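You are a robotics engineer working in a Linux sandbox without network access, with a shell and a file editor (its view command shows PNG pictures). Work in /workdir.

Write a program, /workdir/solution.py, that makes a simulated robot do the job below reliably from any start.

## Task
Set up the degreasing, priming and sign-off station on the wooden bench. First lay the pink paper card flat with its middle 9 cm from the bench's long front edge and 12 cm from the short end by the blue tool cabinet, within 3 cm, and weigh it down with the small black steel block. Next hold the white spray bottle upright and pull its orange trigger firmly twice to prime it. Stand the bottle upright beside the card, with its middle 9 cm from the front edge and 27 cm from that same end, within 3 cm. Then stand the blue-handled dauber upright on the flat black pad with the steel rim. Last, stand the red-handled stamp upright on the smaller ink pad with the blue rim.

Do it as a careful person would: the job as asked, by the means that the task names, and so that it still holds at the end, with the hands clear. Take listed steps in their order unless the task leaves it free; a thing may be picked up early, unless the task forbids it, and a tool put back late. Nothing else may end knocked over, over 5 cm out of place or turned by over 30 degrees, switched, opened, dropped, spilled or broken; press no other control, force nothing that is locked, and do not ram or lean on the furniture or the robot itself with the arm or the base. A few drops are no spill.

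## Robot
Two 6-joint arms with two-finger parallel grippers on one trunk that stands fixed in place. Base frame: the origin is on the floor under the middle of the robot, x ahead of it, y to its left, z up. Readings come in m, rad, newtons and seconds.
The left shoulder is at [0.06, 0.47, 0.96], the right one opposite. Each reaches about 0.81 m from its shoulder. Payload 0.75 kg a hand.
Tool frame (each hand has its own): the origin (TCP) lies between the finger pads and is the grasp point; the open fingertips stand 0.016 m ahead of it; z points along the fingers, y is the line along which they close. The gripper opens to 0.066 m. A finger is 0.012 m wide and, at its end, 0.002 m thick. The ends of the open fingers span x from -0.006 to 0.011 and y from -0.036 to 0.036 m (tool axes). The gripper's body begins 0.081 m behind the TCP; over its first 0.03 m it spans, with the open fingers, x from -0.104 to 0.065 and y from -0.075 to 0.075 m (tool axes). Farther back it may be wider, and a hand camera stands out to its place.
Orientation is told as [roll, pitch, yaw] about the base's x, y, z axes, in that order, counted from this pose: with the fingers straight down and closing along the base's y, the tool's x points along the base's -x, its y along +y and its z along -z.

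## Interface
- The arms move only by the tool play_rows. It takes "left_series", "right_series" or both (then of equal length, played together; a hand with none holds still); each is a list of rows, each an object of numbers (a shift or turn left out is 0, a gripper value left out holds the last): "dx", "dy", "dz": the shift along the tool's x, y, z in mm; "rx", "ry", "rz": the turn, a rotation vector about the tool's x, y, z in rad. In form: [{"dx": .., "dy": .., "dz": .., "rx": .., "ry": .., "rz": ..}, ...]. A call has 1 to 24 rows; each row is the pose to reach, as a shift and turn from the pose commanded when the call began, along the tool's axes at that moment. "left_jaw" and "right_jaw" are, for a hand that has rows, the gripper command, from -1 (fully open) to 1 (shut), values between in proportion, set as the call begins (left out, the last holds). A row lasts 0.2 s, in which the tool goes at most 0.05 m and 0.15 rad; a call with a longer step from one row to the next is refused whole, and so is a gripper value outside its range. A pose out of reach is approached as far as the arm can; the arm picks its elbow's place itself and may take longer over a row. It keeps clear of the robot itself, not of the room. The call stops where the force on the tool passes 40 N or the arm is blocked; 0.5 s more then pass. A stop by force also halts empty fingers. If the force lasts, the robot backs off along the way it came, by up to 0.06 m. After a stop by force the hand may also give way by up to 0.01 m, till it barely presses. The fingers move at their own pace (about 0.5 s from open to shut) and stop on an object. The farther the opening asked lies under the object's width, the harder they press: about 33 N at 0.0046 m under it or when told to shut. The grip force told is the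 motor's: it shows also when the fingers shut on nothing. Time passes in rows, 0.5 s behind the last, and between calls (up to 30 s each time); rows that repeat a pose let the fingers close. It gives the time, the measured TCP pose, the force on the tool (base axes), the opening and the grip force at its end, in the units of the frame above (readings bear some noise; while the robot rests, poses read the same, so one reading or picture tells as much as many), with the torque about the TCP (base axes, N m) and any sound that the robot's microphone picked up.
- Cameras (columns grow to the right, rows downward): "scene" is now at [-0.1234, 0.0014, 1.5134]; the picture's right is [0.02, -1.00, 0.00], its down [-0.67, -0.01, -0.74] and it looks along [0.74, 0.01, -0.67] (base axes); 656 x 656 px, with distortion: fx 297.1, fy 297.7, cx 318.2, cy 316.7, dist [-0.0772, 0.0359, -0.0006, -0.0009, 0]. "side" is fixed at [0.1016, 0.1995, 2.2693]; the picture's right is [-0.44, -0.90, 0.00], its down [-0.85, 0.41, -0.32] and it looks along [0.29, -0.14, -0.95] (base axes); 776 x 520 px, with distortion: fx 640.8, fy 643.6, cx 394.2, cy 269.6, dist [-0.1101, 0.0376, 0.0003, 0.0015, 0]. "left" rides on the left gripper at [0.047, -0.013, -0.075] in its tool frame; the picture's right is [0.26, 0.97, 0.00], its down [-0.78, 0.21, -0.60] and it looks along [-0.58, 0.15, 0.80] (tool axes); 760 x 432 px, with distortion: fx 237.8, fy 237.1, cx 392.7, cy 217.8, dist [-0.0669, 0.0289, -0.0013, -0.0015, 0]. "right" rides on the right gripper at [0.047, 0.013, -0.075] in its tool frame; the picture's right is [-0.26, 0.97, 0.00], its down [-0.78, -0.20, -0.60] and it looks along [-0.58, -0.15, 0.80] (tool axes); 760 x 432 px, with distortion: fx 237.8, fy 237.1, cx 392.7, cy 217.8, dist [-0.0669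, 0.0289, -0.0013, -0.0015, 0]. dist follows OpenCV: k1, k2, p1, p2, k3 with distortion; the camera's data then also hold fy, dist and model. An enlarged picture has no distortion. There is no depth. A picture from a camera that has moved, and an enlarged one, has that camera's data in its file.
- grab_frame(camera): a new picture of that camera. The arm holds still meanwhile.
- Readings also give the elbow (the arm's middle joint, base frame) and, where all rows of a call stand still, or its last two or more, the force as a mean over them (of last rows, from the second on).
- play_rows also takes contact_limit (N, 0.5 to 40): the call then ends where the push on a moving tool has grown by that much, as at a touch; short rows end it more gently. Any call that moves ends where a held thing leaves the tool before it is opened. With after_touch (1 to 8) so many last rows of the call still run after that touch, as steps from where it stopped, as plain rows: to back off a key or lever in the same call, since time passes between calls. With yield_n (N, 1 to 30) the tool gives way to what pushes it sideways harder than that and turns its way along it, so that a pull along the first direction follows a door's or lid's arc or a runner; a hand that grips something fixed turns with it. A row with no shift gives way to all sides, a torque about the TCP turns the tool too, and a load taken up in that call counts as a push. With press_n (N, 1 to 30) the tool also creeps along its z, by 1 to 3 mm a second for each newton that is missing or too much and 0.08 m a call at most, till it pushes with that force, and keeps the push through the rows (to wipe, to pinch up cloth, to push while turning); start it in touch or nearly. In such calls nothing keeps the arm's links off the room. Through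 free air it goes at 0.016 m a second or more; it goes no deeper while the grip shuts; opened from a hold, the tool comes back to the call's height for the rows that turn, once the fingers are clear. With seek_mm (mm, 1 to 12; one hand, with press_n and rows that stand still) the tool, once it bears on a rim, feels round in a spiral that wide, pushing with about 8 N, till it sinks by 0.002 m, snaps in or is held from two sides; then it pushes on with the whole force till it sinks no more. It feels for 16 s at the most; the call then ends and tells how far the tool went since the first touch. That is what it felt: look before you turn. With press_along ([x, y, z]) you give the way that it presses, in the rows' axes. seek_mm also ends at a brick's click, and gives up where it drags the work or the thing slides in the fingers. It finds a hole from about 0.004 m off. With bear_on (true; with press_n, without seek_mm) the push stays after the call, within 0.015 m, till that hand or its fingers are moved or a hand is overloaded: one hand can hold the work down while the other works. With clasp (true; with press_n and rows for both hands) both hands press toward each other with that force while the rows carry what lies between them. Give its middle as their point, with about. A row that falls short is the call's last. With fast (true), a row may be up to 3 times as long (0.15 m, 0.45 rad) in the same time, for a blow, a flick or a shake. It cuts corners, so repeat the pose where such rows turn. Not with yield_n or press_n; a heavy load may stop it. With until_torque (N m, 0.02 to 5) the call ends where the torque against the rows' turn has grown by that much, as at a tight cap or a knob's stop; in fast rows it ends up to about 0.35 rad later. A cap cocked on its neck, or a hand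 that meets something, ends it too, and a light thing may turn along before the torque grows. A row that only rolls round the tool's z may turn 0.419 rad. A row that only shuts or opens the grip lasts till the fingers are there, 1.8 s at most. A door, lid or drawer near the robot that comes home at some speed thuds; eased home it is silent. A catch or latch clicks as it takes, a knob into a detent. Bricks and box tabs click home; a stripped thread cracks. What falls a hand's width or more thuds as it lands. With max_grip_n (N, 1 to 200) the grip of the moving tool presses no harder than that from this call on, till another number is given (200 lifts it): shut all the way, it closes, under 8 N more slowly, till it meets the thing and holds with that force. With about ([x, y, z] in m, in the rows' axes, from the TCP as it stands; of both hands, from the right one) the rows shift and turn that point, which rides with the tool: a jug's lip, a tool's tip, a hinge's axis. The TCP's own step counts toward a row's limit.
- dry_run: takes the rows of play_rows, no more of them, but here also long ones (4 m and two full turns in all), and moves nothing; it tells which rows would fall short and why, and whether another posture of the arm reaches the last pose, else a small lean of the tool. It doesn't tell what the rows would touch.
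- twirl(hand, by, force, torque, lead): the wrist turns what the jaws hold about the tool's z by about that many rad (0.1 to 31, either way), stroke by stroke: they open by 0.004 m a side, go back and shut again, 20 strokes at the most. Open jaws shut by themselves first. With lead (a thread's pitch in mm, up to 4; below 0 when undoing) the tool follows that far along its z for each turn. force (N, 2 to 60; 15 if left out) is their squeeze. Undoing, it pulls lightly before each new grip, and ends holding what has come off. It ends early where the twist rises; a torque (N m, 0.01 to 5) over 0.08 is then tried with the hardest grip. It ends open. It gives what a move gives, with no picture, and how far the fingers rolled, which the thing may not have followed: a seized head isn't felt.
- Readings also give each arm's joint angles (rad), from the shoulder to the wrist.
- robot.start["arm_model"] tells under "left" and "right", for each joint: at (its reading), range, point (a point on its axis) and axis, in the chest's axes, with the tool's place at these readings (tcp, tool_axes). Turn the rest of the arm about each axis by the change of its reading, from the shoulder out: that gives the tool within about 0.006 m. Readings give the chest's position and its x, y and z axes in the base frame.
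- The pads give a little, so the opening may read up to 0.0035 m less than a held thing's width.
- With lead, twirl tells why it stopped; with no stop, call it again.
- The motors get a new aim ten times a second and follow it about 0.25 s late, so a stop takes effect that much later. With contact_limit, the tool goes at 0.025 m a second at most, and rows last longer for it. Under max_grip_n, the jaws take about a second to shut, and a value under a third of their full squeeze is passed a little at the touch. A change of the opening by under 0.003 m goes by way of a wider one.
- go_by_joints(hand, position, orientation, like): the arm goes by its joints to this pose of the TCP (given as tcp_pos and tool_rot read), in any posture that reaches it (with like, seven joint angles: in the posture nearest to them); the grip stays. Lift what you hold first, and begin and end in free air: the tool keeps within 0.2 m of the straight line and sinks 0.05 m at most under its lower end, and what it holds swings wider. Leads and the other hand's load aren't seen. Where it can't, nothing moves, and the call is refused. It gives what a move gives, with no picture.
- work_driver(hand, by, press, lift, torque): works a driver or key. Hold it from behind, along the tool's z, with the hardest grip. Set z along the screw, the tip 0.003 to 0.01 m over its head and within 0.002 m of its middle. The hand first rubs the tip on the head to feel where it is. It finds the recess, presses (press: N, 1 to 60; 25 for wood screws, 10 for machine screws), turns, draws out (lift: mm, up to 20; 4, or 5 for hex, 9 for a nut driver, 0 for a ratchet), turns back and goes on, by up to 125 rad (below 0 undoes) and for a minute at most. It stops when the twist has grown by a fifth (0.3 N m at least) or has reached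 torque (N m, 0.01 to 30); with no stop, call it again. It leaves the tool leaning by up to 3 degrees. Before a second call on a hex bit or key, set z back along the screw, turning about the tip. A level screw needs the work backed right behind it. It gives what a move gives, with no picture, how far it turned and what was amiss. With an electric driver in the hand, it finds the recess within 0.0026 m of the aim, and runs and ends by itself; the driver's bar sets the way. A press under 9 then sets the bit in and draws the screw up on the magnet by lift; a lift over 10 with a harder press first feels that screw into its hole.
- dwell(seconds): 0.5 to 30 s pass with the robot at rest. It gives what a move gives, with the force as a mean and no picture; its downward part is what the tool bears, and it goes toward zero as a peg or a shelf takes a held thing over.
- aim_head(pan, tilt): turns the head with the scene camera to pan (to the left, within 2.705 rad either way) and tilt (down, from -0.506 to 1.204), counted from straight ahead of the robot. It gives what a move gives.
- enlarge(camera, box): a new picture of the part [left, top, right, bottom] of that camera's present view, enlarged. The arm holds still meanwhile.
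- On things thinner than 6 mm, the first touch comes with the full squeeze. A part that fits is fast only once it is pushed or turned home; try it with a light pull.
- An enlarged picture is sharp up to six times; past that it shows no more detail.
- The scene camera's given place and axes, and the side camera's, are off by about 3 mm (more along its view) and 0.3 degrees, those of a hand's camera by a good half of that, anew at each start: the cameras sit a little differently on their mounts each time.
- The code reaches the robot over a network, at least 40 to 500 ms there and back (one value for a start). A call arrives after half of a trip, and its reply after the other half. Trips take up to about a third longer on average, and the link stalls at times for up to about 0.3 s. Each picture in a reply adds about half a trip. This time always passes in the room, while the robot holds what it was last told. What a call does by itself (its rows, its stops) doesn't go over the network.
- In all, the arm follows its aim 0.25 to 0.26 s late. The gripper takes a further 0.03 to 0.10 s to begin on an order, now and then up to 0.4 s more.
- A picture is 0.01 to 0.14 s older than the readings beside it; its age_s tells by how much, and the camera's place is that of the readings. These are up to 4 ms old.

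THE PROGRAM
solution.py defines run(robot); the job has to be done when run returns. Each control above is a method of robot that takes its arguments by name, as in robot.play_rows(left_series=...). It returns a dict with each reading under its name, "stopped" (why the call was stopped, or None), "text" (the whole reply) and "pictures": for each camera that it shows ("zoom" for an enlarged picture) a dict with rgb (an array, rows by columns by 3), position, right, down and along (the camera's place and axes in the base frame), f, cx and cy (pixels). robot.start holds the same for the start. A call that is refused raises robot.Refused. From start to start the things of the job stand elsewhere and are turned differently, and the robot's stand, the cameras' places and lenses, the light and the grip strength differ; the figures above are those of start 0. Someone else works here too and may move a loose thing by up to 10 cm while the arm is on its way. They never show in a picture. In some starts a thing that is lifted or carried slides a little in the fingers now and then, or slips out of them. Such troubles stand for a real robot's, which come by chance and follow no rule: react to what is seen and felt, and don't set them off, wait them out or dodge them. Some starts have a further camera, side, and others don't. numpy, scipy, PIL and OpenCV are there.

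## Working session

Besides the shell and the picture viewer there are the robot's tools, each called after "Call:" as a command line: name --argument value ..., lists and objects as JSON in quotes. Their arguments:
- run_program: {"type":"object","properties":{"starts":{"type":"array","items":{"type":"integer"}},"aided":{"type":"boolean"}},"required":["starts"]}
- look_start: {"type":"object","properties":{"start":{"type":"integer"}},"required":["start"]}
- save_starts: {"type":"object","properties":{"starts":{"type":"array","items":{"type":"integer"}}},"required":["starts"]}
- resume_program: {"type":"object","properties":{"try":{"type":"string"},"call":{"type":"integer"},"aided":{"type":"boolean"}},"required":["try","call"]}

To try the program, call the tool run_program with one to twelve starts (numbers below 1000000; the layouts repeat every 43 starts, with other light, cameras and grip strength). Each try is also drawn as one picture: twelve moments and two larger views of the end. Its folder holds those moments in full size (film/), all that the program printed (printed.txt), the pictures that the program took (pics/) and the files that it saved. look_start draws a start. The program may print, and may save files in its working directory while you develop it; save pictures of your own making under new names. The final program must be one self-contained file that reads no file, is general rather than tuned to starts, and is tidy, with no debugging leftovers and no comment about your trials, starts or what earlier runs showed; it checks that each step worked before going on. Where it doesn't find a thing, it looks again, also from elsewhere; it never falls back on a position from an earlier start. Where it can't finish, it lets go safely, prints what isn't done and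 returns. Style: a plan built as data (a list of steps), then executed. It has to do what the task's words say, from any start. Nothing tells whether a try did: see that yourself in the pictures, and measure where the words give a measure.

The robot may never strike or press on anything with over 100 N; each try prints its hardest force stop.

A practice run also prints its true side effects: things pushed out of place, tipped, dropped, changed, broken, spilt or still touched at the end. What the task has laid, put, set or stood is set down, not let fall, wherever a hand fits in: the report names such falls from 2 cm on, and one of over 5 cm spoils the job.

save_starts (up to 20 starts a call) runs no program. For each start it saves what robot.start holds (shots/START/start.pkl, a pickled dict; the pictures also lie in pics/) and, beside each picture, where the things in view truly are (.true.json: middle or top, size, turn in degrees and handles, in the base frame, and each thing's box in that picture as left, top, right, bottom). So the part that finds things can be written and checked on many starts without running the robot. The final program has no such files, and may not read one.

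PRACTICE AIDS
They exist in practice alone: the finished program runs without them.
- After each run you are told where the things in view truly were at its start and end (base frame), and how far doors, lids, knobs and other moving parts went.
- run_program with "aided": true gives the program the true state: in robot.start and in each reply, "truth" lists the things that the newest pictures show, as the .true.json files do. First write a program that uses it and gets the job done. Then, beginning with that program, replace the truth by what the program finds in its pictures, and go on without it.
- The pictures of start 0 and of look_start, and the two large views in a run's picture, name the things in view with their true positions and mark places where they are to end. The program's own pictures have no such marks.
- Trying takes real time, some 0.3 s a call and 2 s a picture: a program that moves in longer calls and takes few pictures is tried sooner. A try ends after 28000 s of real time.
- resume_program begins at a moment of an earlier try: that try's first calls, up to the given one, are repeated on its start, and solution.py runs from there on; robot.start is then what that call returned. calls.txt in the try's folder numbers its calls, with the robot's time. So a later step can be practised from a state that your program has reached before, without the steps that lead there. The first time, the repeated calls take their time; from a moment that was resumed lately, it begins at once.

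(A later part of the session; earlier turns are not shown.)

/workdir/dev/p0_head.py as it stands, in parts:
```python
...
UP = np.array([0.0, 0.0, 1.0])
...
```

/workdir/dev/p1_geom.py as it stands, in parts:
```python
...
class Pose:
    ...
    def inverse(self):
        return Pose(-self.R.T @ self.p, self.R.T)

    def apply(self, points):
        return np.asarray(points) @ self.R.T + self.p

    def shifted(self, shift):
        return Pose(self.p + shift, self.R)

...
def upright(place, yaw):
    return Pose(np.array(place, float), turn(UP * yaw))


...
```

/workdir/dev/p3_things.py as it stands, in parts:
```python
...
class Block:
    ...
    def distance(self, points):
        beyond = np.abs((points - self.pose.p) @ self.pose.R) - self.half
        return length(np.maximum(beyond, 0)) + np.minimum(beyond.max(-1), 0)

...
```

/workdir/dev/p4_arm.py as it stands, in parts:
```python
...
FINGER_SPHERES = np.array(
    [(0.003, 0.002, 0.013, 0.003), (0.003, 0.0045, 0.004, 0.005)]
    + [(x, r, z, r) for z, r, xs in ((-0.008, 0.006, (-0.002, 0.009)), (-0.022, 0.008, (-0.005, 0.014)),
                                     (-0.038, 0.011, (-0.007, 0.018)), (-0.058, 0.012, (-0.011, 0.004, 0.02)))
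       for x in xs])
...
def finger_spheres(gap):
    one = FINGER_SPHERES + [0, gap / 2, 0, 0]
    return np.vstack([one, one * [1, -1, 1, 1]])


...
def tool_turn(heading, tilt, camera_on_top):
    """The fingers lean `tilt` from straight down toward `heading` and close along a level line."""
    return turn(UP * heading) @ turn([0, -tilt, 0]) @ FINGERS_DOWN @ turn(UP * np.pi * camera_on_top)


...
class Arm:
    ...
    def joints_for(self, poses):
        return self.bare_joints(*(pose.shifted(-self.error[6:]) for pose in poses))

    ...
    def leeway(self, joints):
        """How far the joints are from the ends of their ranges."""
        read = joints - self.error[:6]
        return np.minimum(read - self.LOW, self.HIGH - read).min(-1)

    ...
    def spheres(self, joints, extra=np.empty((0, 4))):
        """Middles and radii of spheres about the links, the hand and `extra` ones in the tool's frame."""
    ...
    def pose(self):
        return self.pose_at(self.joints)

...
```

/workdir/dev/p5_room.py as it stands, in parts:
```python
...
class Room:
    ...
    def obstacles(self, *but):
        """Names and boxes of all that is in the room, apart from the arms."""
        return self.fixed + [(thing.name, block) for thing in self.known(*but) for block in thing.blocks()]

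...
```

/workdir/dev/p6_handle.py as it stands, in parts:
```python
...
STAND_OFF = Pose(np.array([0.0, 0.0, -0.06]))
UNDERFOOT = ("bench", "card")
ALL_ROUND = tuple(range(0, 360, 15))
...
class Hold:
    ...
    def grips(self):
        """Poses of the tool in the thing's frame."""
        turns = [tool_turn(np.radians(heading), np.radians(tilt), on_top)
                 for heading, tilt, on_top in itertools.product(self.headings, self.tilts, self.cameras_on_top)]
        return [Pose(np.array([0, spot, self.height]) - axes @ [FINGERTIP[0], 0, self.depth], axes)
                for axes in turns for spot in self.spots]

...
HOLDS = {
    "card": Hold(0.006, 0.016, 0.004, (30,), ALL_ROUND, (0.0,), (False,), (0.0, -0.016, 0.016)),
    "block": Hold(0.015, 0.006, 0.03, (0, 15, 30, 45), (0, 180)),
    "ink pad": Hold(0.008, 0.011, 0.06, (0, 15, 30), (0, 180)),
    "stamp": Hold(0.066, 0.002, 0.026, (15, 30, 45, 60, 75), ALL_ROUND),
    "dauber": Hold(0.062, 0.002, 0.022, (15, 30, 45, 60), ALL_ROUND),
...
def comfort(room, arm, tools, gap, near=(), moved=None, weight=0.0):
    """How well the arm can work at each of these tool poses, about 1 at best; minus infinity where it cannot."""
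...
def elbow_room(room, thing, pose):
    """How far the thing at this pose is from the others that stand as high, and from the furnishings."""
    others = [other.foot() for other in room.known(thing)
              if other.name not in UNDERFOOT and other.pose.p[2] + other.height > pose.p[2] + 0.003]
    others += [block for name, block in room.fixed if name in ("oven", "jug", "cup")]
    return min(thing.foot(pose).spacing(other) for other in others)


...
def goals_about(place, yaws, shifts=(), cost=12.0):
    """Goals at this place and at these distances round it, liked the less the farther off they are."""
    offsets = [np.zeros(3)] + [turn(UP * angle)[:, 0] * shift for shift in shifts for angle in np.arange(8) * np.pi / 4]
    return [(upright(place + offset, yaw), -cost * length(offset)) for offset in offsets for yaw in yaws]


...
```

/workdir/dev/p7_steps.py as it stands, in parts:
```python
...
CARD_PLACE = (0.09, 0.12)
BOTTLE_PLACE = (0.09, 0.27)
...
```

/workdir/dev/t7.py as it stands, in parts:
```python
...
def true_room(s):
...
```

```bash
cd /workdir; cat dev/p7_steps.py; cat dev/dbg.py; cat dev/t7.py; cat dev/lib.py; cat dev/tr2.sh; cat tab2.py
```

```text
# ---------------------------------------------------------------- the steps

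CARD_PLACE = (0.09, 0.12)
BOTTLE_PLACE = (0.09, 0.27)
PLACE_TOLERANCE = 0.026
TRIGGER = np.array([0.044, 0.0, 0.208])
PULL_DEPTH = 0.034


def is_at(room, thing, place):
    return not room.holder(thing) and length(room.bench.inverse().apply(thing.pose.p)[:2] - place) < PLACE_TOLERANCE


def slide_to(room, card, place):
    """Slides the card over the bench under two fingertips, and looks and corrects until it is there."""
    pad = room.things["ink pad"]
    pad_place = pad.foot(pad.home)

    def choose():
        goals = goals_about(room.bench.apply([*place, 0]), [card.pose.yaw], (0.009, 0.017))
        return choose_move(room, card, [(goal, liking + 25 * min(card.foot(goal).spacing(pad_place), 0.0))
                                        for goal, liking in goals])

    make_way(room, card, choose)
    move = approach(room, card, choose, clear_by=0.12)
    arm = move.arm
    pressing = dict(press_n=4, press_along=(-UP @ arm.pose.R).tolist())
    arm.move(card.pose * move.grip, 0.02)
    arm.stay(4, **pressing)
    for _ in range(4):
        move.grip = card.pose.inverse() * arm.pose
        on_card = (np.abs(move.grip.apply(FINGERTIP)) < card.foot().half - 0.004)[:2].all()
        if length(card.pose.p - move.goal.p) < 0.004 or not on_card:
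            break
        goal = upright(move.goal.p, card.pose.yaw)
        paths = (path_along(room, card, move, way) for way in free_ways(room, card, goal, 0.0))
        path = next((path for path in paths if path is not None), None)
        if path is None:
            break
        arm.follow(path, 0.05, **pressing)
        card.pose = upright([*(arm.pose * move.grip.inverse()).p[:2], card.pose.p[2]], card.pose.yaw)
        if not room.look_at(arm, card):
            break
    arm.move(arm.pose.shifted(UP * 0.05))
    if not room.look_at(arm, card):
        raise Trouble("the card is not to be seen")


def is_home(room, thing):
    if thing.home is None:
        return True
    angle = (thing.pose.yaw - thing.home.yaw + thing.symmetry / 2) % thing.symmetry - thing.symmetry / 2
    return not room.holder(thing) and length((thing.pose.p - thing.home.p)[:2]) < 0.046 and abs(angle) < 0.47


def put_back(room, thing):
    """Puts a thing that was set aside back near where it stood, as clear of the card as can be."""
    card, bottle = room.things["card"], room.things["bottle"]
    bottle_place = bottle.foot(upright(room.bench.apply([*BOTTLE_PLACE, 0]), bottle.pose.yaw))
    goals = goals_about(thing.home.p, thing.home.yaw + np.array([-0.36, -0.18, 0, 0.18, 0.36]), (0.02, 0.03, 0.04), 5.0)
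    goals = [(goal, liking + 40 * min(thing.foot(goal).spacing(card.foot()), 0.004)
              + 10 * min(thing.foot(goal).spacing(bottle_place), 0.0)) for goal, liking in goals]
    make_way(room, thing, lambda: choose_move(room, thing, goals))
    shift(room, thing, lambda: choose_move(room, thing, goals))


def stands_on(room, thing, base):
    x, y, z = base.pose.inverse().apply(thing.pose.p)
    half_x, half_y, _ = base.foot().half
    return not room.holder(thing) and abs(x) < half_x - 0.022 and abs(y) < half_y - 0.016 and z > base.height - 0.003


def stand_on(room, thing, base):
    """Stands the thing in the middle of the base, lengthwise if the arm can."""
    def choose():
        yaws = np.radians(ALL_ROUND)
        goals = goals_about(base.pose.apply(UP * base.height), base.pose.yaw + yaws, (0.012,) if base.name == "card" else ())
        crosswise = 0.0 if base.name == "card" else 0.4
        return choose_move(room, thing, [(goal, liking - crosswise * np.sin(goal.yaw - base.pose.yaw) ** 2)
                                         for goal, liking in goals])

    if not room.holder(thing):
        make_way(room, thing, choose, base)
    move = pick_up(room, thing, choose)
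    for _ in range(3):
        on_base, planned = base.pose.inverse() * move.goal, base.pose
        carry(move)
        if not room.look_at(move.arm, base) and not room.recheck(room.zoom_on(base), base):
            raise Trouble(f"the {base.name} is not to be seen")
        if length(base.pose.p - planned.p) < 0.015:
            return set_down(room, move.arm, upright((base.pose * on_base).p, move.goal.yaw))
        move = choose()


def bottle_goals(room, bottle, place):
    """Goals at the place and, liked far less, on the way there, from where the other hand can go on."""
    place = room.bench.apply([*place, 0])
    yaws = bottle.pose.yaw + np.radians(np.arange(-50, 51, 10))
    goals = goals_about(place, yaws, (0.014,))
    for share in np.linspace(0.2, 1.0, 5):
        stop = place + share * (bottle.pose.p - place) * [1, 1, 0]
        goals += [(goal, -0.9 - 3 * length(stop - place)) for goal, _ in goals_about(stop, yaws)]
    return goals


def trigger_touch(bottle_pose):
    """The pose of a shut hand whose fingertips touch the trigger from the front."""
    return bottle_pose * Pose(TRIGGER, tool_turn(np.pi, np.radians(85), True)) * Pose(-FINGERTIP)


def sight_trigger(room, view, bottle):
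    """Puts the held bottle's place right, sideways and in height, by its orange parts as seen from the front."""
    orange = Thing("spray head", [part for part in bottle.parts if part[0] == "orange"], bottle.boxes, bottle.mark)
    silhouette = Silhouette(view, orange, bottle.pose, room.bench)
    pose = silhouette.climb(bottle.pose, np.c_[bottle.pose.R.T[1:] * 0.001, np.zeros((2, 3))], (6, 3, 1, 0.5))[1]
    if silhouette.sighting(pose).fit < GOOD_FIT:
        raise Trouble("the trigger is not to be seen")
    holder = room.holder(bottle)
    bottle.pose, holder.grip = pose, pose.inverse() * holder.pose


def is_primed(room, bottle, pulls, place):
    return room.pulls >= pulls


def prime(room, bottle, pulls, place):
    """One hand holds the bottle up by its neck, over its place; the other presses the trigger home."""
    def choose():
        from_behind = [grip for grip in HOLDS["bottle"].grips() if grip.R[0, 2] > 0]
        goals = bottle_goals(room, bottle, place)
        touches = [trigger_touch(goal.shifted(UP * 0.02)) for goal, _ in goals]
        holder = room.holder(bottle) or min(room.arms.values(), key=lambda arm: arm.shoulder @ bottle.pose.R[:, 0])
        eases = comfort(room, room.other(holder), touches, OPEN, (), bottle)
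        goals = [(goal, liking + ease) for (goal, liking), ease in zip(goals, eases) if np.isfinite(ease)]
        return choose_move(room, bottle, goals, [holder], from_behind)

    if not room.holder(bottle):
        make_way(room, bottle, choose)
    move = pick_up(room, bottle, choose)
    carry(move)
    hand = room.other(move.arm)

    def short_of_trigger(distance):
        return trigger_touch(bottle.pose) * Pose(-UP * distance)

    hand.set_gap(OPEN)
    room.travel(hand, hand.joints_for([short_of_trigger(0.075)])[0])
    room.look(hand)
    hand.settle(short_of_trigger(0.04), 0.006)
    sight_trigger(room, room.look(hand) or hand.picture(), bottle)
    hand.set_gap(0.004)
    depth = PULL_DEPTH
    for _ in range(pulls + 3):
        if room.pulls >= pulls:
            break
        for distance in 0.025, 0.012:
            hand.settle(short_of_trigger(distance), 0.003)
            sight_trigger(room, hand.picture(), bottle)
        clicks, sag, ready = room.link.clicks, hand.sag, short_of_trigger(0.025)
        hand.play(hand.line_to(short_of_trigger(-depth)), 0.08)
        hand.move(ready, sag=sag)
        room.pulls += room.link.clicks > clicks
        depth += 0.005 * (room.link.clicks == clicks)
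        move.arm.track_load()
    hand.move(short_of_trigger(0.06))
    room.park(hand)


def stand_at(room, bottle, place):
    """Stands the bottle at the place. If the hand that holds it cannot reach that far, the other one takes over."""
    if room.holder(bottle):
        set_down(room, room.holder(bottle))
    if not is_at(room, bottle, place):
        def choose():
            return choose_move(room, bottle, bottle_goals(room, bottle, place))

        make_way(room, bottle, choose)
        shift(room, bottle, choose)


@dataclass
class Step:
    """`do` and `check` are called with the room, the things that `names` lists, and `details`."""
    words: str
    do: callable
    check: callable
    names: tuple
    details: tuple = ()


PLAN = [
    Step("lay the card at its place", slide_to, is_at, ("card",), (CARD_PLACE,)),
    Step("put the ink pad back, if it was in the card's way", put_back, is_home, ("ink pad",)),
    Step("weigh the card down with the block", stand_on, stands_on, ("block", "card")),
    Step("hold the bottle upright and pull its trigger twice", prime, is_primed, ("bottle",), (2, BOTTLE_PLACE)),
    Step("stand the bottle beside the card", stand_at, is_at, ("bottle",), (BOTTLE_PLACE,)),
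    Step("stand the dauber on the primer pad", stand_on, stands_on, ("dauber", "primer pad")),
    Step("stand the stamp on the ink pad", stand_on, stands_on, ("stamp", "ink pad")),
]


# ---------------------------------------------------------------- carrying out the plan

ATTEMPTS = 5


def clear_hands(room):
    """Sets down whatever is held, and draws both arms back."""
    for arm in sorted(room.arms.values(), key=lambda arm: bool(arm.held)):
        thing = arm.held
        if thing:
            below = upright([*thing.pose.p[:2], room.support(thing, thing.pose.p)], thing.pose.yaw)
            if elbow_room(room, thing, below) > 0.002:
                set_down(room, arm)
            else:
                set_aside(room, thing)
        if room.clearance(arm, arm.joints, arm.gap)[0] < 0.012:
            arm.move(arm.pose * STAND_OFF)
        room.park(arm)


def is_done(room, step):
    things = [room.things[name] for name in step.names]
    return all(thing.pose is not None for thing in things) and step.check(room, *things, *step.details)


def carry_out(room, step):
    """Tries the step until its check holds; after a setback, clears the hands and looks at everything again."""
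    things = [room.things[name] for name in step.names]
    for _ in range(ATTEMPTS):
        try:
            for thing in room.things.values():
                room.scout(thing)
            if not is_done(room, step):
                step.do(room, *things, *step.details)
            if is_done(room, step):
                room.finished.append(things[0])
                return
        except Trouble as trouble:
            print(f"Setback while trying to {step.words}: {trouble}.")
            room.setbacks += 1
            clear_hands(room)
            room.take_stock()
    raise Trouble(f"{ATTEMPTS} attempts to {step.words} failed")


def run(robot):
    room = Room(robot)
    try:
        room.survey()
        for _ in range(2):
            for step in PLAN:
                carry_out(room, step)
            clear_hands(room)
            room.take_stock()
            if all(is_done(room, step) for step in PLAN):
                break
    except Trouble as trouble:
        print(f"Stopped: {trouble}.")
        try:
            clear_hands(room)
        except Trouble as further:
            print(f"The hands could not be drawn clear: {further}.")
    undone = [step.words for step in PLAN if not is_done(room, step)]
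    print("Not done: " + "; ".join(undone) + "." if undone else "All steps are done.")


import pickle, traceback, time as _time, functools
np.set_printoptions(suppress=True, linewidth=200, precision=3, legacy="1.25")
_NM={'index card':'card','setting block':'block','spray bottle':'bottle','primer dauber':'dauber','rubber stamp':'stamp','ink pad':'ink pad','primer pad':'primer pad'}
_G={'n':0,'truth':{},'room':None,'pic':0}
_F=open('trace.txt','w')
def note(*a): print(f"[{_G['n']}]",*a,file=_F,flush=True)
def mm(v): return (np.array(v)*1000).round(1)
_call=Link.call
def _dcall(self,control,**k):
    _G['n']+=1
    r=_call(self,control,**k); _G['last']=r
    for t in r.get('truth') or []:
        if t['name'] in _NM: _G['truth'][_NM[t['name']]]=t
    if control in('play_rows','dwell'):
        h='left' if 'left_series' in k else 'right'
        extra={a:b for a,b in r.items() if not a.startswith(('left','right','chest','head')) and a not in('text','time','pictures','truth','stopped','stops so far')}
        o={a:(np.round(b,2) if not isinstance(b,bool) else b) for a,b in k.items() if 'series' not in a}
        note(control[:4],h[0],len(k.get(h+'_series',[])),o or '','t',r['time'],'F',r[h+'_force'],'gap',r[h+'_finger_gap'],r[h+'_grasp_force'],r['stopped'] or '',extra or '')
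    return r
Link.call=_dcall
_play=Arm.play
def _dplay(self,path,*a,**k):
    r=_play(self,path,*a,**k); e=self.pose_at(np.array(path)[-1]).twist_to(self.pose)
    note('   at',mm(self.pose.p-[0,0,.9]),'miss',mm(e[:3]),np.degrees(e[3:]).round(1),'dq',mm(self.joints-np.array(path)[-1]).round(0),'lead',mm(self.command-self.joints+self.error[:6]).round(0))
    return r
Arm.play=_dplay
_look=Arm.look
def _dlook(self,*a):
    p=self.pose; t=_time.process_time(); v=_look(self,*a); e=p.twist_to(self.pose); _G['pic']+=1
    note('look',self.side,'FAILED' if v is None else '', 'fix',mm(e[:3]),np.degrees(e[3:]).round(1),'err',mm(self.error).round(0),round(_time.process_time()-t,1))
    if v is not None and _G['room']:
        rm=_G['room']
        pickle.dump(dict(view=v.__dict__|{'pose':(v.pose.p,v.pose.R)},side=self.side,tool=(self.pose.p,self.pose.R),gap=self.gap,held=self.held and self.held.name,grip=self.grip and (self.grip.p,self.grip.R),bench=(rm.bench.p,rm.bench.R),things={n:(t.pose.p,t.pose.R) for n,t in rm.things.items() if t.pose},truth=dict(_G['truth'])),open(f"look{_G['n']:03d}.pkl",'wb'))
    return v
Arm.look=_dlook
_fit=fit_thing
def fit_thing(view,thing,guess,*a,**k):
    s=_fit(view,thing,guess,*a,**k)
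    if not k.get('any_turn'):
        t=_G['truth'].get(thing.name)
        note('  fit',thing.name,round(s.fit,2),round(s.in_view,2),'moved',mm(s.pose.p-guess.p)[:2],round(np.degrees(guess.twist_to(s.pose)[5])),*(('true',mm(s.pose.p-t['centre'])[:2]) if t else ()))
    return s
_init=Room.__init__
def _dinit(self,robot):
    _init(self,robot); _G['room']=self
    for t in robot.start.get('truth') or []:
        if t['name'] in _NM: _G['truth'][_NM[t['name']]]=t
Room.__init__=_dinit
_choose=choose_move
def choose_move(room,thing,*a,**k):
    t=_time.process_time(); _G['quiet']=True
    try: m=_choose(room,thing,*a,**k)
    except Trouble: note('choose',thing.name,'NONE',[n for n,x in room.things.items() if x.pose is None],round(_time.process_time()-t,1)); raise
    finally: _G['quiet']=False
    z=(thing.pose*m.grip).R
    note('choose',thing.name,m.arm.side,'head',round(np.degrees(np.arctan2(z[1,2],z[0,2]))),'tilt',round(np.degrees(np.arccos(-z[2,2]))),'top',z[2,0]>0,'turn',round(np.degrees(thing.pose.twist_to(m.goal)[5])),'goal',mm(room.bench.inverse().apply(m.goal.p)),'lift',mm((m.arm.pose_at(m.path[-1])*m.grip.inverse()).p[2]-m.goal.p[2]),round(_time.process_time()-t,1))
    return m
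_tinit=Trouble.__init__
def _dt(self,*a):
    _tinit(self,*a)
    if not _G.get('quiet'): note('TROUBLE',*a)
Trouble.__init__=_dt

_carry_out=carry_out
def carry_out(room,step):
    note('STEP',step.words); _carry_out(room,step)
    note('DONE',{n:(t.pose and mm(room.bench.inverse().apply(t.pose.p))[:2].round().tolist()) for n,t in room.things.items() if n in step.names})
_sight=sight_trigger
def sight_trigger(room,view,bottle):
    b=bottle.pose; _sight(room,view,bottle); note('  trigger moved',mm(bottle.pose.p-b.p),'z',mm(bottle.pose.p[2]-.9),[(t.get('tilt'),t.get('now'),t.get('foot_top_z')) for t in _G['last'].get('truth') or [] if 'bottle' in t['name']])
_run=run
def run(robot):
    try: _run(robot)
    except Exception: note(traceback.format_exc()); raise
# offline planning test on true layouts
exec(open('/workdir/dev/lib.py').read())
NM={'index card':'card','setting block':'block','spray bottle':'bottle','primer dauber':'dauber','rubber stamp':'stamp','ink pad':'ink pad','primer pad':'primer pad'}
def true_room(s):
    room=fake_room(s); tr={}
    for f in glob.glob(f'/workdir/shots/{s}/pics/*.true.json'):
        j=json.load(open(f))
        for t in (j if isinstance(j,list) else j['things']): tr[t['name']]=t
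    top=tr['fitting bench top']; c=top.get('top') or top.get('centre')
    room.bench=upright([c[0]-0.35,c[1]-1.2,0.9],0)
    room.fixed+=[(n,Block.spanning(room.bench,*r)) for n,r in FURNISHINGS.items()]
    for k,n in NM.items():
        t=tr[k]; yaw=np.radians(t['yaw']); p=np.r_[t['centre'][:2],0.9]
        if n=='bottle': yaw-=np.pi; p[1]+=0.0025
        room.things[n].pose=upright(p,yaw)
    for arm in room.arms.values():
        P=arm.bare_pose(arm.REST)
        room.link.readings={**room.link.readings,arm.side+'_tcp_pos':P.p,arm.side+'_tool_rot':Rotation.from_matrix(P.R@FINGERS_DOWN).as_euler('xyz')}
    return room
def say(room,thing,m):
    z=(thing.pose*m.grip).R; g=room.bench.inverse().apply(m.goal.p)*1000
    lift=((m.arm.pose_at(m.path[-1])*m.grip.inverse()).p[2]-m.goal.p[2])*1000
    out.append(f"{thing.name[:4]} {m.arm.side[0]} h{np.degrees(np.arctan2(z[1,2],z[0,2])):.0f} t{np.degrees(np.arccos(-z[2,2])):.0f}{'T' if z[2,0]>0 else 'b'} ({g[0]:.0f},{g[1]:.0f})"+(f" L{lift:.0f}" if lift>26 else '')+(f" j3={m.path[0,2]:.2f},{m.path[-1,2]:.2f}" if thing.name=='bottle' else ''))
class Planned(Exception): pass
def shift(room,thing,choose):
    m=choose(); say(room,thing,m); thing.home=thing.home or thing.pose; thing.pose=m.goal
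def pick_up(room,thing,choose,**k):
    shift(room,thing,choose); raise Planned
approach=pick_up
if __name__=='__main__':
  for s in map(int,sys.argv[1:]) if len(sys.argv)>1 else range(43):
    room=true_room(s); out=[]; t0=time.time()
    for step in PLAN:
        things=[room.things[n] for n in step.names]
        try:
            for _ in range(3):
                if is_done(room,step): break
                try: step.do(room,*things,*step.details)
                except Planned: room.pulls=2*(step.do is prime or room.pulls>0)
            else: out.append('NOT DONE '+step.names[0])
        except Trouble as e: out.append('TROUBLE '+str(e))
        if step.do is put_back and things[0].home: out.append(f"overlap {things[0].foot().spacing(room.things['card'].foot())*1000:.0f}")
        room.finished.append(things[0])
    print(s,f'{time.time()-t0:.0f}s',' | '.join(out),flush=True)
import glob,pickle,json,sys,time
for _f in sorted(glob.glob('/workdir/dev/p[0-9]_*.py')): exec(compile(open(_f).read(),_f,'exec'))
np.set_printoptions(suppress=True,linewidth=200,legacy="1.25")
def read_pose(r,h): return Pose(np.array(r[h+'_tcp_pos']),Rotation.from_euler('xyz',r[h+'_tool_rot']).as_matrix()@FINGERS_DOWN)

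def load_pic(path):
    j=json.load(open(path+'.json')); j['rgb']=cv2.imread(path+'.png')[...,::-1].copy(); return View(j)
class _R: pass
def fake_room(s):
    r=_R(); r.start=pickle.load(open(f'/workdir/shots/{s%43}/start.pkl','rb')); return Room(r)
def overlay(v,th,pose,bench,size=220,others=()):
    s=Silhouette(v,th,pose,bench,others,slack=0.015)
    im=np.clip(s.colours[...,::-1]*300,0,255).astype(np.uint8).copy(); L=s.labels(pose)
    e=(L!=np.roll(L,1,0))|(L!=np.roll(L,1,1)); im[e]=(0,255,0); im[~s.seen]//=2; im=im[::-1,::-1]
    k=size/max(im.shape); im=cv2.resize(im,None,fx=k,fy=k); o=np.zeros((size,size,3),np.uint8); o[:im.shape[0],:im.shape[1]]=im[:size,:size]
    return o
def load_look(f):
    d=pickle.load(open(f,'rb')); v=View.__new__(View); v.__dict__.update(d['view']); v.pose=Pose(*v.pose); d['view']=v
    d['tool']=Pose(*d['tool']); d['bench']=Pose(*d['bench']); d['grip']=d['grip'] and Pose(*d['grip']); d['things']={n:Pose(*p) for n,p in d['things'].items()}
    return d
#!/bin/bash
# compact trace: tr2.sh run from to
bash /workdir/dev/tr.sh "$@" | sed -E 's/ F \[[^]]*\] gap/ g/; s/ t [0-9.]+//; s/ err \[.*//; s/\. / /g; s/\.\]/]/g; s/ dq \[.*lead/ L/' | awk '/ play /{p=$0; next} /\] at /{sub(/^\[[0-9]+\] at/,"",$0); print p $0; p=""; next} {if(p!="")print p; p=""; print}' | cut -c1-170
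import json,glob,pickle
import numpy as np
print('s  front  end | card(rel) | block | bottle | dauber | ppad | stamp | ipad   (rel: dist from front edge, dist from end, yaw)')
for s in range(46):
    T={}
    for f in glob.glob(f'shots/{s}/pics/*.true.json'):
        for t in json.load(open(f))['things']: T[t['name']]=t
    st=pickle.load(open(f'shots/{s}/start.pkl','rb'))
    b=T['fitting bench top']['top']
    fx=b[0]-0.35; ey=b[1]-1.2
    out=f'{s:2d} {fx:.2f} {ey:.2f} y{T["fitting bench top"]["yaw"]:.0f}'
    for n in ['index card','setting block','spray bottle','primer dauber','primer pad','rubber stamp','ink pad']:
        if n in T:
            c=T[n]['centre']; out+=f'|{(c[0]-fx)*1000:4.0f}{(c[1]-ey)*1000:4.0f}{T[n]["yaw"]:5.0f}'
            if T[n]['tilt']: out+='T'
        else: out+='|      ?      '
    print(out, 'side' in st['pictures'])
```

View /workdir/start0/pics/000_scene.png

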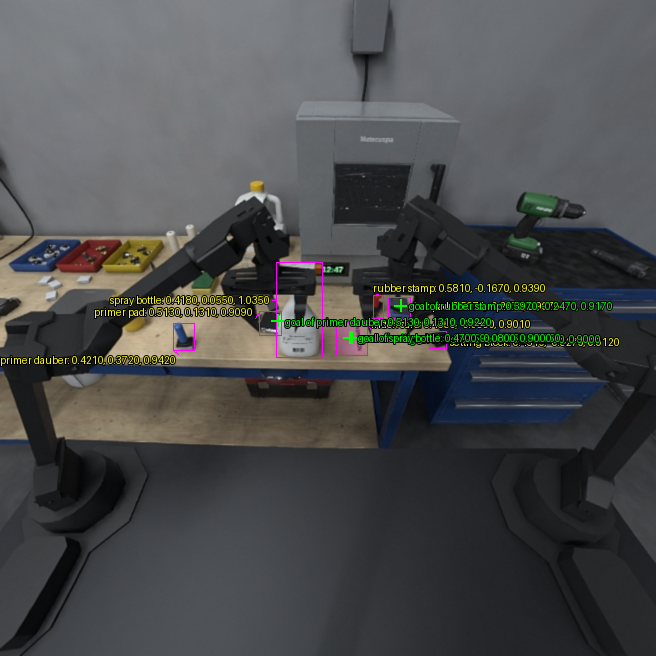

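```bash
cd /workdir; python3 tab2.py | head -44; ls runs; ls runs/* | tail -20
```

```text
s  front  end | card(rel) | block | bottle | dauber | ppad | stamp | ipad   (rel: dist from front edge, dist from end, yaw)
 0 0.38 -0.35 y-90|  85 265  180|  71  23   18|  38 405   90|  41 722   98| 133 481  -98| 201 183  151| 217 103  176 True
 1 0.38 -0.40 y-90|  73 280  180|  88  16   99|  40 426   90|  35 684  -39|  45 564  166| 161  68 -132| 261 102   49 True
 2 0.38 -0.25 y-90|  47 156 -180|  50  30 -180|  66 425   90|  40 648  171|  98 556   89| 286  29  128| 250 270  -25 True
 3 0.38 -0.35 y-90|  53 167 -180|  54  21   13|  35 338   90|  48 780  -35|  33 572  -87|  48  85  -10| 260 118  170 True
 4 0.43 -0.35 y-90|  68 267 -180|  50  30 -180| 119 380   90|  47 649  -64| 130 576  -93| 291  37 -128| 118 113  -78 True
 5 0.43 -0.40 y-90|  77 252  180|  50  30  180|  38 469   90| 151 743   39| 110 610  -69| 283  53   36| 120 115   73 True
 6 0.38 -0.30 y-90|  76 295 -180| 115  22  165| 118 401   90| 113 800 -115|  94 584  161| 234  72  -39|  98 135 -140 True
 7 0.38 -0.35 y-90|  60 211  180|  85  13   -4| 105 352   90| 131 691  -62| 110 515  -59| 238 104  -27| 256 273  -23 True
 8 0.48 -0.45 y-90|  87 270 -180|  50  30 -180|  42 368   90|  64 724   59|  92 602 -117|  85 149  125| 253 216  -83 True
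 9 0.38 -0.45 y-90|  54 232  180|  50  30  180|  47 427   90| 107 819  170|  71 587  -49|  29  97   79| 178  42  -74 True
10 0.38 -0.35 y-90|  54 232  180|  72  22    0|  79 349   90| 168 752   69|  52 535  -53| 100 135   24| 234 111    4 True
11 0.43 -0.35 y-90|  63 172  180|  50  30  180|  72 381   90|  82 683  152|  80 571   30|  89  79   -4| 272 175  -67 True
12 0.38 -0.40 y-90|  51 186 -180|  86  19  107|  60 357   90| 121 654  130| 128 512  -80| 218  46  121| 183 162  174 True
13 0.38 -0.45 y-90| 114 278 -180|  77  17 -118|  80 430   90| 106 811  172|  48 671  102|  68 106   90| 283 258  -54 True
14 0.38 -0.35 y-90|  92 207  180|  70  22  -23|  56 338   90| 109 663   18| 111 507  -23|  60  95   70| 273  84 -167 True
15 0.43 -0.40 y-90|  46 227 -180|  31  14  176|  75 341   90| 105 788 -134|  99 676  117| 149 133   56| 259 235   39 True
16 0.38 -0.35 y-90|  50 249  180|  82  28   -8|  30 412   90| 139 672   23|  65 554    4| 226 102  -94| 200 207   95 True
17 0.33 -0.20 y-90|  64 208 -180|  50  30 -180| 116 370   90|  34 648   77| 118 500 -140| 261  35 -145| 233 240   57 True
18 0.38 -0.45 y-90|  56 123 -180|  20  18  -89| 101 384   90|  88 770  175|  84 504 -168| 165  61   18| 277 138  -48 True
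19 0.38 -0.35 y-90|  54 177  180|  39  20 -167|  90 341   90| 177 764 -158|  82 527 -148| 269  86  169| 279 163   12 True
20 0.38 -0.35 y-90|  47 116  180|  52  20   51|  33 287   90|  81 582  133|  56 476 -109| 280  84  -51| 235 273   -3 True
21 0.38 -0.35 y-90|  90 280 -180|  69  27  168|  50 397   90|  45 695  118| 132 670   90| 221 147  109|  78 105 -172 True
22 0.43 -0.40 y-90|  53 254  180|  91  25   -5|  94 360   90|  88 691  177| 116 521   69|  68 145  -48| 267 104  124 True
23 0.33 -0.35 y-90|  59 166 -180|  90  20  143|  83 343   90|  19 694  124|  73 485   78| 165 128   92| 249 232 -142 True
24 0.43 -0.30 y-90|  56 118 -180|  50  30 -180|  69 324   90|  50 745   56|  98 526  -30| 182 184 -176| 246  57 -105 True
25 0.38 -0.45 y-90|  66 201  180|  99  21 -118|  76 355   90|  33 661  145|  39 474   90| 167 127   84| 258 258    6 True
26 0.38 -0.35 y-90|  58 141 -180|  50  30 -180|  88 386   90|  71 738   25|  79 530   -1|  57  78  171| 268 113   38 True
27 0.38 -0.35 y-90|  80 192  180|  50  30  180|  36 360   90| 149 674   52| 133 467   92|  97 105  106| 234 208  -60 True
28 0.33 -0.35 y-90|  50 247  180|  52  16   91|  63 407   90|  18 649   15|  93 518  180| 117  57 -130| 271 204  103 True
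29 0.43 -0.35 y-90|  61 159  180|  80  21 -107|  96 382   90| 150 731   -3|  41 533 -177| 291  81   16| 213 176  -65 True
30 0.33 -0.35 y-90|  55 204  180|  59  14  173|  40 322   90|  42 673  106|  43 502   99| 264  27 -176| 292 170   85 True
31 0.38 -0.45 y-90|  50 207 -180|  39  21 -149|  24 364   90|  62 763 -180| 112 528  -43| 147  70   61| 236 252   54 True
32 0.38 -0.35 y-90|  62 254  180|  53  24  -17|  68 402   90|  26 721  -20|  58 604    7| 100 141  170| 257 181   -8 True
33 0.33 -0.35 y-90|  58 208 -180|  67  17  149| 100 322   90| 159 739  -93| 119 568  -47| 215  62  106| 210 256 -147 True
34 0.38 -0.35 y-90|  49 101  180|  24  24  -87|  31 316   90|  98 747 -159|  56 485 -123| 212  30  140| 286 154   36 True
35 0.38 -0.35 y-90|  68 233 -180|  50  30 -180|  87 340   90|  60 810  -46| 115 496   32| 116 113   29| 214 168  111 True
36 0.33 -0.35 y-90|  63 179  180| 101  19  -75|  59 438   90| 189 710   88|  59 637  -18| 166 154  -82| 266 122  -62 True
37 0.43 -0.40 y-90|  51 140 -180|  73  18   -6|  87 384   90|  28 694   67| 121 532  144| 197  48  163| 282 205   56 True
38 0.43 -0.35 y-90|  79 262 -180|  50  30 -180|  75 376   90|  57 660  -64|  83 518  114| 136  51  -94| 112 150   17 True
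39 0.38 -0.40 y-90|  64 105  180|  75  15   -6|  54 367   90| 125 593  103|  39 592  -97| 154  86   99| 277 102   15 True
40 0.33 -0.30 y-90|  55 180  180|  76  13 -175|  47 351   90| 111 724   50| 100 532  178| 127  75  171| 277 204 -161 True
41 0.33 -0.35 y-90|  70 220 -180|  50  30 -180| 101 319   90|  56 762  -12|  93 567   17| 188  94  115|  91 129 -168 True
42 0.33 -0.35 y-90|  58 238  180|  50  30  180|  84 419   90|  52 751   59| 127 612  -81| 256  28  -33| 235 156   88 True
004_start0
005_start0
006_start1
006_start2
006_start3
007_start0
008_start8
009_start1
010_start7
011_start7
012_start7
013_start41
014_start41
015_start41
016_start41
017_start41
018_start0
look060.pkl
look062.pkl
look069.pkl
look072.pkl
look094.pkl
look098.pkl
look100.pkl
look102.pkl
look107.pkl
look112.pkl
look121.pkl
look123.pkl
look126.pkl
look130.pkl
look136.pkl
look142.pkl
pics
printed.txt
solution.py
trace.txt
```

```bash
cd /workdir; cat > dev/t8.py <<'EOF'
import sys
exec(open('/workdir/dev/t7.py').read().split("if __name__")[0])
for s in map(int,sys.argv[1:]):
    room=true_room(s); out=[]
    T=room.things
    T['card'].pose=upright(room.bench.apply([*CARD_PLACE,0]),0)
    T['block'].pose=upright(room.bench.apply([*CARD_PLACE,0.001]),0)
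    T['bottle'].pose=upright(room.bench.apply([*BOTTLE_PLACE,0]),T['bottle'].pose.yaw)
    T['dauber'].pose=T['primer pad'].pose.shifted(UP*0.019)
    thing,base=T['stamp'],T['ink pad']; hold=HOLDS['stamp']; grips=hold.grips()
    goals=goals_about(base.pose.apply(UP*base.height),base.pose.yaw+np.radians(ALL_ROUND))
    print('layout',s,'stamp',room.bench.inverse().apply(thing.pose.p)[:2].round(3),'pad',room.bench.inverse().apply(base.pose.p)[:2].round(3),'elbow_room ok',sum(elbow_room(room,thing,g)>0.004 for g,_ in goals))
    for arm in room.arms.values():
        taking=comfort(room,arm,[thing.pose*g for g in grips],hold.opening,['stamp'])
        ok=np.flatnonzero(np.isfinite(taking))
        leave=comfort(room,arm,[goals[0][0]*g for g in grips],hold.opening,(),thing)
        def desc(pose,idx):
            r=[]
            for i in idx:
                z=(pose*grips[i]).R; r.append((round(np.degrees(np.arccos(-z[2,2]))),'T' if z[2,0]>0 else 'b',round(np.degrees(np.arctan2(z[1,2],z[0,2])))))
            d={}
            for a,b,c in sorted(r): d.setdefault(f'{a}{b}',[]).append(c)
            return {k:(min(v),max(v),len(v)) for k,v in d.items()}
        print(' ',arm.side,'take',desc(thing.pose,ok)); print('      leave',desc(goals[0][0],np.flatnonzero(np.isfinite(leave))))
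EOF
python3 dev/t8.py 2 7 10 14 17 19 20 22 29 30 33 34 39
```

```text
layout 2 stamp [0.286 0.029] pad [0.25 0.27] elbow_room ok 24
  left take {}
      leave {'60T': (-70, -70, 1)}
  right take {'30T': (38, 53, 2), '45T': (-22, 38, 4), '60T': (-37, 38, 5), '75T': (38, 38, 1)}
      leave {}
layout 7 stamp [0.238 0.104] pad [0.256 0.273] elbow_room ok 24
  left take {}
      leave {}
  right take {'30T': (-27, 48, 5), '45T': (-12, 63, 5), '60T': (48, 78, 3)}
      leave {'45T': (52, 52, 1), '60T': (67, 67, 1)}
layout 10 stamp [0.1   0.135] pad [0.234 0.111] elbow_room ok 24
  left take {}
      leave {}
  right take {'15T': (54, 129, 6), '15b': (24, 54, 3), '30T': (9, 114, 8), '30b': (9, 114, 8), '45T': (9, 114, 8), '60T': (-6, 114, 7), '75T': (-6, 9, 2)}
      leave {'30T': (-11, 34, 3), '45T': (-11, 64, 5), '60T': (49, 94, 4)}
layout 14 stamp [0.06  0.095] pad [0.273 0.084] elbow_room ok 24
  left take {}
      leave {}
  right take {'15T': (-65, 160, 15), '15b': (-95, 160, 18), '30T': (-50, 130, 12), '30b': (-50, 130, 13), '45T': (-35, 115, 11), '60T': (-35, 115, 8), '75T': (-35, 100, 4)}
      leave {'60T': (43, 58, 2), '75T': (58, 58, 1)}
layout 17 stamp [0.261 0.035] pad [0.233 0.24 ] elbow_room ok 24
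  left take {}
      leave {'45T': (-78, -78, 1), '60T': (-78, -78, 1)}
  right take {'30T': (5, 80, 5), '45T': (-25, 50, 6), '60T': (-10, 50, 3), '75T': (50, 50, 1)}
      leave {'60T': (72, 72, 1)}
layout 19 stamp [0.269 0.086] pad [0.279 0.163] elbow_room ok 24
  left take {}
      leave {}
  right take {'45T': (-11, 64, 5), '60T': (34, 64, 3)}
      leave {'45T': (12, 12, 1)}
layout 20 stamp [0.28  0.084] pad [0.235 0.273] elbow_room ok 24
  left take {}
      leave {}
  right take {'45T': (-6, 54, 5), '60T': (39, 69, 3)}
      leave {'45T': (72, 72, 1), '60T': (72, 72, 1)}
layout 22 stamp [0.068 0.145] pad [0.267 0.104] elbow_room ok 24
  left take {}
      leave {}
  right take {'15T': (12, 132, 8), '15b': (12, 132, 3), '30T': (-3, 117, 8), '30b': (-3, 117, 9), '45T': (-3, 117, 8), '60T': (-18, 102, 8), '75T': (-33, -3, 3)}
      leave {'45T': (-11, 4, 2), '60T': (34, 34, 1)}
layout 29 stamp [0.291 0.081] pad [0.213 0.176] elbow_room ok 24
  left take {}
      leave {}
  right take {'60T': (31, 61, 3)}
      leave {'30T': (40, 40, 1), '30b': (40, 40, 1), '45T': (40, 55, 2), '60T': (40, 70, 3)}
layout 30 stamp [0.264 0.027] pad [0.292 0.17 ] elbow_room ok 20
  left take {}
      leave {}
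  right take {'30T': (34, 94, 5), '45T': (-41, 49, 6), '60T': (-11, 49, 4), '75T': (34, 49, 2)}
      leave {'30T': (-5, -5, 1)}
layout 33 stamp [0.215 0.062] pad [0.21  0.256] elbow_room ok 24
  left take {}
      leave {}
  right take {'15T': (-14, 1, 2), '30T': (-44, 91, 9), '45T': (-29, 61, 7), '60T': (1, 61, 4), '75T': (46, 61, 2)}
      leave {}
layout 34 stamp [0.212 0.03 ] pad [0.286 0.154] elbow_room ok 24
  left take {}
      leave {}
  right take {'15T': (-25, 80, 7), '30T': (-55, 95, 10), '30b': (-55, -55, 1), '45T': (-40, 65, 8), '60T': (-10, 65, 4), '75T': (35, 65, 3)}
      leave {}
layout 39 stamp [0.154 0.086] pad [0.277 0.102] elbow_room ok 24
  left take {}
      leave {}
  right take {'15T': (-36, 99, 8), '15b': (-81, 99, 13), '30T': (-36, 99, 9), '30b': (-36, 99, 10), '45T': (-21, 99, 9), '60T': (-6, 99, 7), '75T': (69, 84, 2)}
      leave {'45T': (-15, -15, 1), '60T': (30, 30, 1)}
```

```bash
cd /workdir; cat > dev/t9.py <<'EOF'
import sys
exec(open('/workdir/dev/t7.py').read().split("if __name__")[0])
def worst(room,arm,j,gap,moved):
    middles,radii=arm.spheres(j,finger_spheres(gap)); body=len(radii)-2*len(FINGER_SPHERES); radii[:body]+=0.005
    best=(9,'',0)
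    for name,b in room.obstacles(moved):
        d=b.distance(middles[0])-radii
        if name in UNDERFOOT: d=d[:body]
        if d.min()<best[0]: best=(d.min(),name,int(d.argmin()))
    return best
for s in map(int,sys.argv[1:]):
    room=true_room(s); out=[]
    T=room.things
    T['card'].pose=upright(room.bench.apply([*CARD_PLACE,0]),0)
    T['block'].pose=upright(room.bench.apply([*CARD_PLACE,0.001]),0)
    T['bottle'].pose=upright(room.bench.apply([*BOTTLE_PLACE,0]),T['bottle'].pose.yaw)
    T['dauber'].pose=T['primer pad'].pose.shifted(UP*0.019)
    thing,base=T['stamp'],T['ink pad']; hold=HOLDS['stamp']
    print('layout',s,'pad',room.bench.inverse().apply(base.pose.p)[:2].round(3),'bottle yaw',np.degrees(T['bottle'].pose.yaw))
    arm=room.arms['right']
    for top in True,False:
      for tilt in 0,15,30,45,60,75,90:
        row=[]
        for h in range(-30,121,15):
            ax=tool_turn(np.radians(h),np.radians(tilt),top)
            tool=Pose(base.pose.p+UP*(0.013+0.066)-ax@[0.003,0,0.002],ax)
            at,be=arm.joints_for([tool,tool*STAND_OFF])
            lw=min(arm.leeway(at),arm.leeway(be))
            if lw<0.03:
                k=np.minimum(np.minimum(at-arm.LOW,arm.HIGH-at),np.minimum(be-arm.LOW,arm.HIGH-be)).argmin()
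                row.append(f'J{k+1}:{lw:.2f}'.ljust(13)); continue
            a,b=worst(room,arm,at,hold.opening,thing),worst(room,arm,be,hold.opening,thing)
            w=min(a,b); row.append((f"{w[0]*1000:.0f}{w[1].replace('oven ','o')[:4]}{w[2]}{'s' if w is b else ''}").ljust(13))
        print('T' if top else 'b',f'{tilt:2d}',''.join(row))
EOF
python3 dev/t9.py 33 34 2
```

```text
layout 33 pad [0.21  0.256] bottle yaw -89.99999999999999
T  0 J3:-0.30     J3:-0.30     J3:-0.30     J3:-0.30     J3:-0.30     J3:-0.30     J3:-0.30     J3:-0.30     J3:-0.30     J3:-0.30     J3:-0.30     
T 15 J3:-0.30     J3:-0.30     J3:-0.30     J3:-0.30     J3:-0.15     J3:-0.14     J3:-0.30     J3:-0.30     J3:-0.30     J3:-0.30     J3:-0.30     
T 30 J3:-0.30     -56bott8     -52bott8     -41bott25    J6:0.03      J6:-0.00     -12bott9     1bott9       2ohan21s     J3:-0.30     J3:-0.30     
T 45 J3:-0.08     -41bott21    -41bott24    -40bott21    -32bott14s   -27bott9     -23bott9     -4bott9      -4ohan25s    J3:0.01      J3:-0.30     
T 60 -41bott13    -51bott22    -47bott23    -39bott21    J5:-0.04     J5:-0.06     -21bott9     -5bott14     -1ohan25     -32ohan24s   J3:-0.30     
T 75 -46bott13    -58bott23    -58bott23    -44bott23    J4:-0.04     J4:-0.11     -22bott14    -17benc21    -17benc21    -18odia13s   J3:-0.30     
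T 90 -53benc21    -63bott23    -59bott23    -53benc21s   J4:-0.25     J4:-0.29     -53benc21s   -53benc21    -53benc21    -53benc21    J3:-0.30     
b  0 J3:-0.30     J3:-0.30     J3:-0.30     J3:-0.30     J3:-0.30     J3:-0.30     J3:-0.30     J3:-0.30     J3:-0.30     J3:-0.30     J3:-0.30     
b 15 J3:-0.30     J3:-0.30     J3:-0.30     J3:-0.30     J3:-0.30     J3:-0.30     J3:-0.30     J3:-0.30     J3:-0.30     J3:-0.30     J3:-0.30     
b 30 J3:-0.30     -61bott8     -57bott8     -41bott8     -29bott18s   -19bott18s   -12bott18    1bott18      11bott13     J3:-0.30     J3:-0.30     
b 45 J3:-0.14     -40bott24    -41bott25    -39bott25    -32bott13s   -27bott18    -23bott18    -4bott18     -4ohan25s    J3:-0.03     J3:-0.30     
b 60 -41bott14    -47bott21s   -51bott21s   -47bott21s   J5:-0.03     J5:-0.06     -21bott18    -5bott13     -2ohan25     -38ohan24s   J3:-0.30     
b 75 -46bott14    -52bott23    -52bott23    -44bott23    J4:-0.02     J4:-0.09     -22bott13    3bott13      6ohan21s     -18odia14s   J3:-0.30     
b 90 -46bott9     -63bott23    -59bott23    -43bott23    J4:-0.25     J4:-0.29     -16bott13    9bott18      5odia9s      -32odia14s   J3:-0.30     
layout 34 pad [0.286 0.154] bottle yaw -89.99999999999999
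T  0 J3:-0.30     J3:-0.30     J3:-0.30     J3:-0.30     J3:-0.30     J3:-0.30     J3:-0.30     J3:-0.30     J3:-0.30     J3:-0.30     J3:-0.30     
T 15 J3:-0.30     J3:-0.30     J3:-0.30     J3:-0.30     J3:-0.30     J3:-0.30     J3:-0.30     J3:-0.30     J3:-0.30     J3:-0.30     J3:-0.30     
T 30 J3:-0.30     J3:-0.30     J3:-0.13     J6:0.02      J6:-0.06     J3:-0.05     J3:-0.30     J3:-0.30     J3:-0.30     J3:-0.30     J3:-0.30     
T 45 J3:-0.30     -37bott25s   5odia26      -3odia26     -7odia27     -20ohan18s   -29ohan17s   J3:-0.23     J3:-0.30     J3:-0.30     J3:-0.30     
T 60 -60bott25s   -32bott21s   3odia26      -4odia26     J5:-0.03     -11odia29    -15ohan20s   -22oven18    J3:-0.30     J3:-0.30     J3:-0.30     
T 75 -51bott21s   -35bott25    -19card21    -27bloc21s   J4:-0.11     -17benc21    -17benc21    -23odia32    J3:-0.30     J3:-0.30     J3:-0.30     
T 90 -65bott24s   -53benc21    -53benc21    J4:-0.18     J4:-0.32     -53benc21    -53benc21    -53benc21    J3:-0.30     J3:-0.30     J3:-0.30     
b  0 J3:-0.30     J3:-0.30     J3:-0.30     J3:-0.30     J3:-0.30     J3:-0.30     J3:-0.30     J3:-0.30     J3:-0.30     J3:-0.30     J3:-0.30     
b 15 J3:-0.30     J3:-0.30     J3:-0.30     J3:-0.30     J3:-0.30     J3:-0.30     J3:-0.30     J3:-0.30     J3:-0.30     J3:-0.30     J3:-0.30     
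b 30 J3:-0.30     J3:-0.30     J3:-0.30     J3:-0.05     J3:-0.02     J3:-0.30     J3:-0.30     J3:-0.30     J3:-0.30     J3:-0.30     J3:-0.30     
b 45 J3:-0.30     -35bott25s   5odia37      -3odia37     -7odia38     -20ohan9s    -29ohan10s   J3:-0.30     J3:-0.30     J3:-0.30     J3:-0.30     
b 60 -59bott25s   -29bott25s   3odia37      -4odia37     J5:-0.01     -10odia39    -23ohan21    -33ohan21s   J3:-0.30     J3:-0.30     J3:-0.30     
b 75 -49bott24s   -34bott25    -10bott18s   -5odia37     J4:-0.09     -9odia39     -24ohan21    -46ohan21    J3:-0.30     J3:-0.30     J3:-0.30     
b 90 -65bott24s   -36bott25    -12bott13s   J4:-0.17     J4:-0.31     -8odia39     -12odia41    -23odia44    J3:-0.30     J3:-0.30     J3:-0.30     
layout 2 pad [0.25 0.27] bottle yaw -89.99999999999999
T  0 J3:-0.30     J3:-0.30     J3:-0.30     J3:-0.30     J3:-0.30     J3:-0.30     J3:-0.30     J3:-0.30     J3:-0.30     J3:-0.30     J3:-0.30     
T 15 J3:-0.30     J3:-0.30     J3:-0.30     J3:-0.30     J3:-0.30     J3:-0.30     J3:-0.30     J3:-0.30     J3:-0.30     J3:-0.30     J3:-0.30     
T 30 J3:-0.30     J3:-0.30     J3:-0.30     J3:-0.30     J3:-0.30     J3:-0.30     J3:-0.30     J3:-0.30     J3:-0.30     J3:-0.30     J3:-0.30     
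T 45 J3:-0.30     J3:-0.30     J3:-0.30     J3:-0.30     J3:-0.30     J3:-0.30     J3:-0.30     J3:-0.30     J3:-0.30     J3:-0.30     J3:-0.30     
T 60 J3:-0.30     J3:-0.30     J3:-0.30     J3:-0.30     -39bott9s    J6:0.03      J3:-0.02     J3:-0.30     J3:-0.30     J3:-0.30     J3:-0.30     
T 75 J3:-0.30     J3:-0.30     J3:-0.30     -53bott9s    J5:0.02      J5:-0.12     -17benc21    J3:-0.15     J3:-0.30     J3:-0.30     J3:-0.30     
T 90 J3:-0.30     J3:-0.30     J3:-0.30     -54bott9s    J4:-0.05     J4:-0.34     -53benc21    J2:-0.02     J3:-0.30     J3:-0.30     J3:-0.30     
b  0 J3:-0.30     J3:-0.30     J3:-0.30     J3:-0.30     J3:-0.30     J3:-0.30     J3:-0.30     J3:-0.30     J3:-0.30     J3:-0.30     J3:-0.30     
b 15 J3:-0.30     J3:-0.30     J3:-0.30     J3:-0.30     J3:-0.30     J3:-0.30     J3:-0.30     J3:-0.30     J3:-0.30     J3:-0.30     J3:-0.30     
b 30 J3:-0.30     J3:-0.30     J3:-0.30     J3:-0.30     J3:-0.30     J3:-0.30     J3:-0.30     J3:-0.30     J3:-0.30     J3:-0.30     J3:-0.30     
b 45 J3:-0.30     J3:-0.30     J3:-0.30     J3:-0.30     J3:-0.30     J3:-0.30     J3:-0.30     J3:-0.30     J3:-0.30     J3:-0.30     J3:-0.30     
b 60 J3:-0.30     J3:-0.30     J3:-0.30     J3:-0.30     -39bott18s   -15bott13s   J3:-0.13     J3:-0.30     J3:-0.30     J3:-0.30     J3:-0.30     
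b 75 J3:-0.30     J3:-0.30     J3:-0.30     -53bott18s   J5:0.02      J5:-0.12     6bott18      J3:-0.30     J3:-0.30     J3:-0.30     J3:-0.30     
b 90 J3:-0.30     J3:-0.30     J3:-0.30     -54bott18s   J4:-0.05     J4:-0.34     6bott13      J2:-0.01     J3:-0.30     J3:-0.30     J3:-0.30     
```

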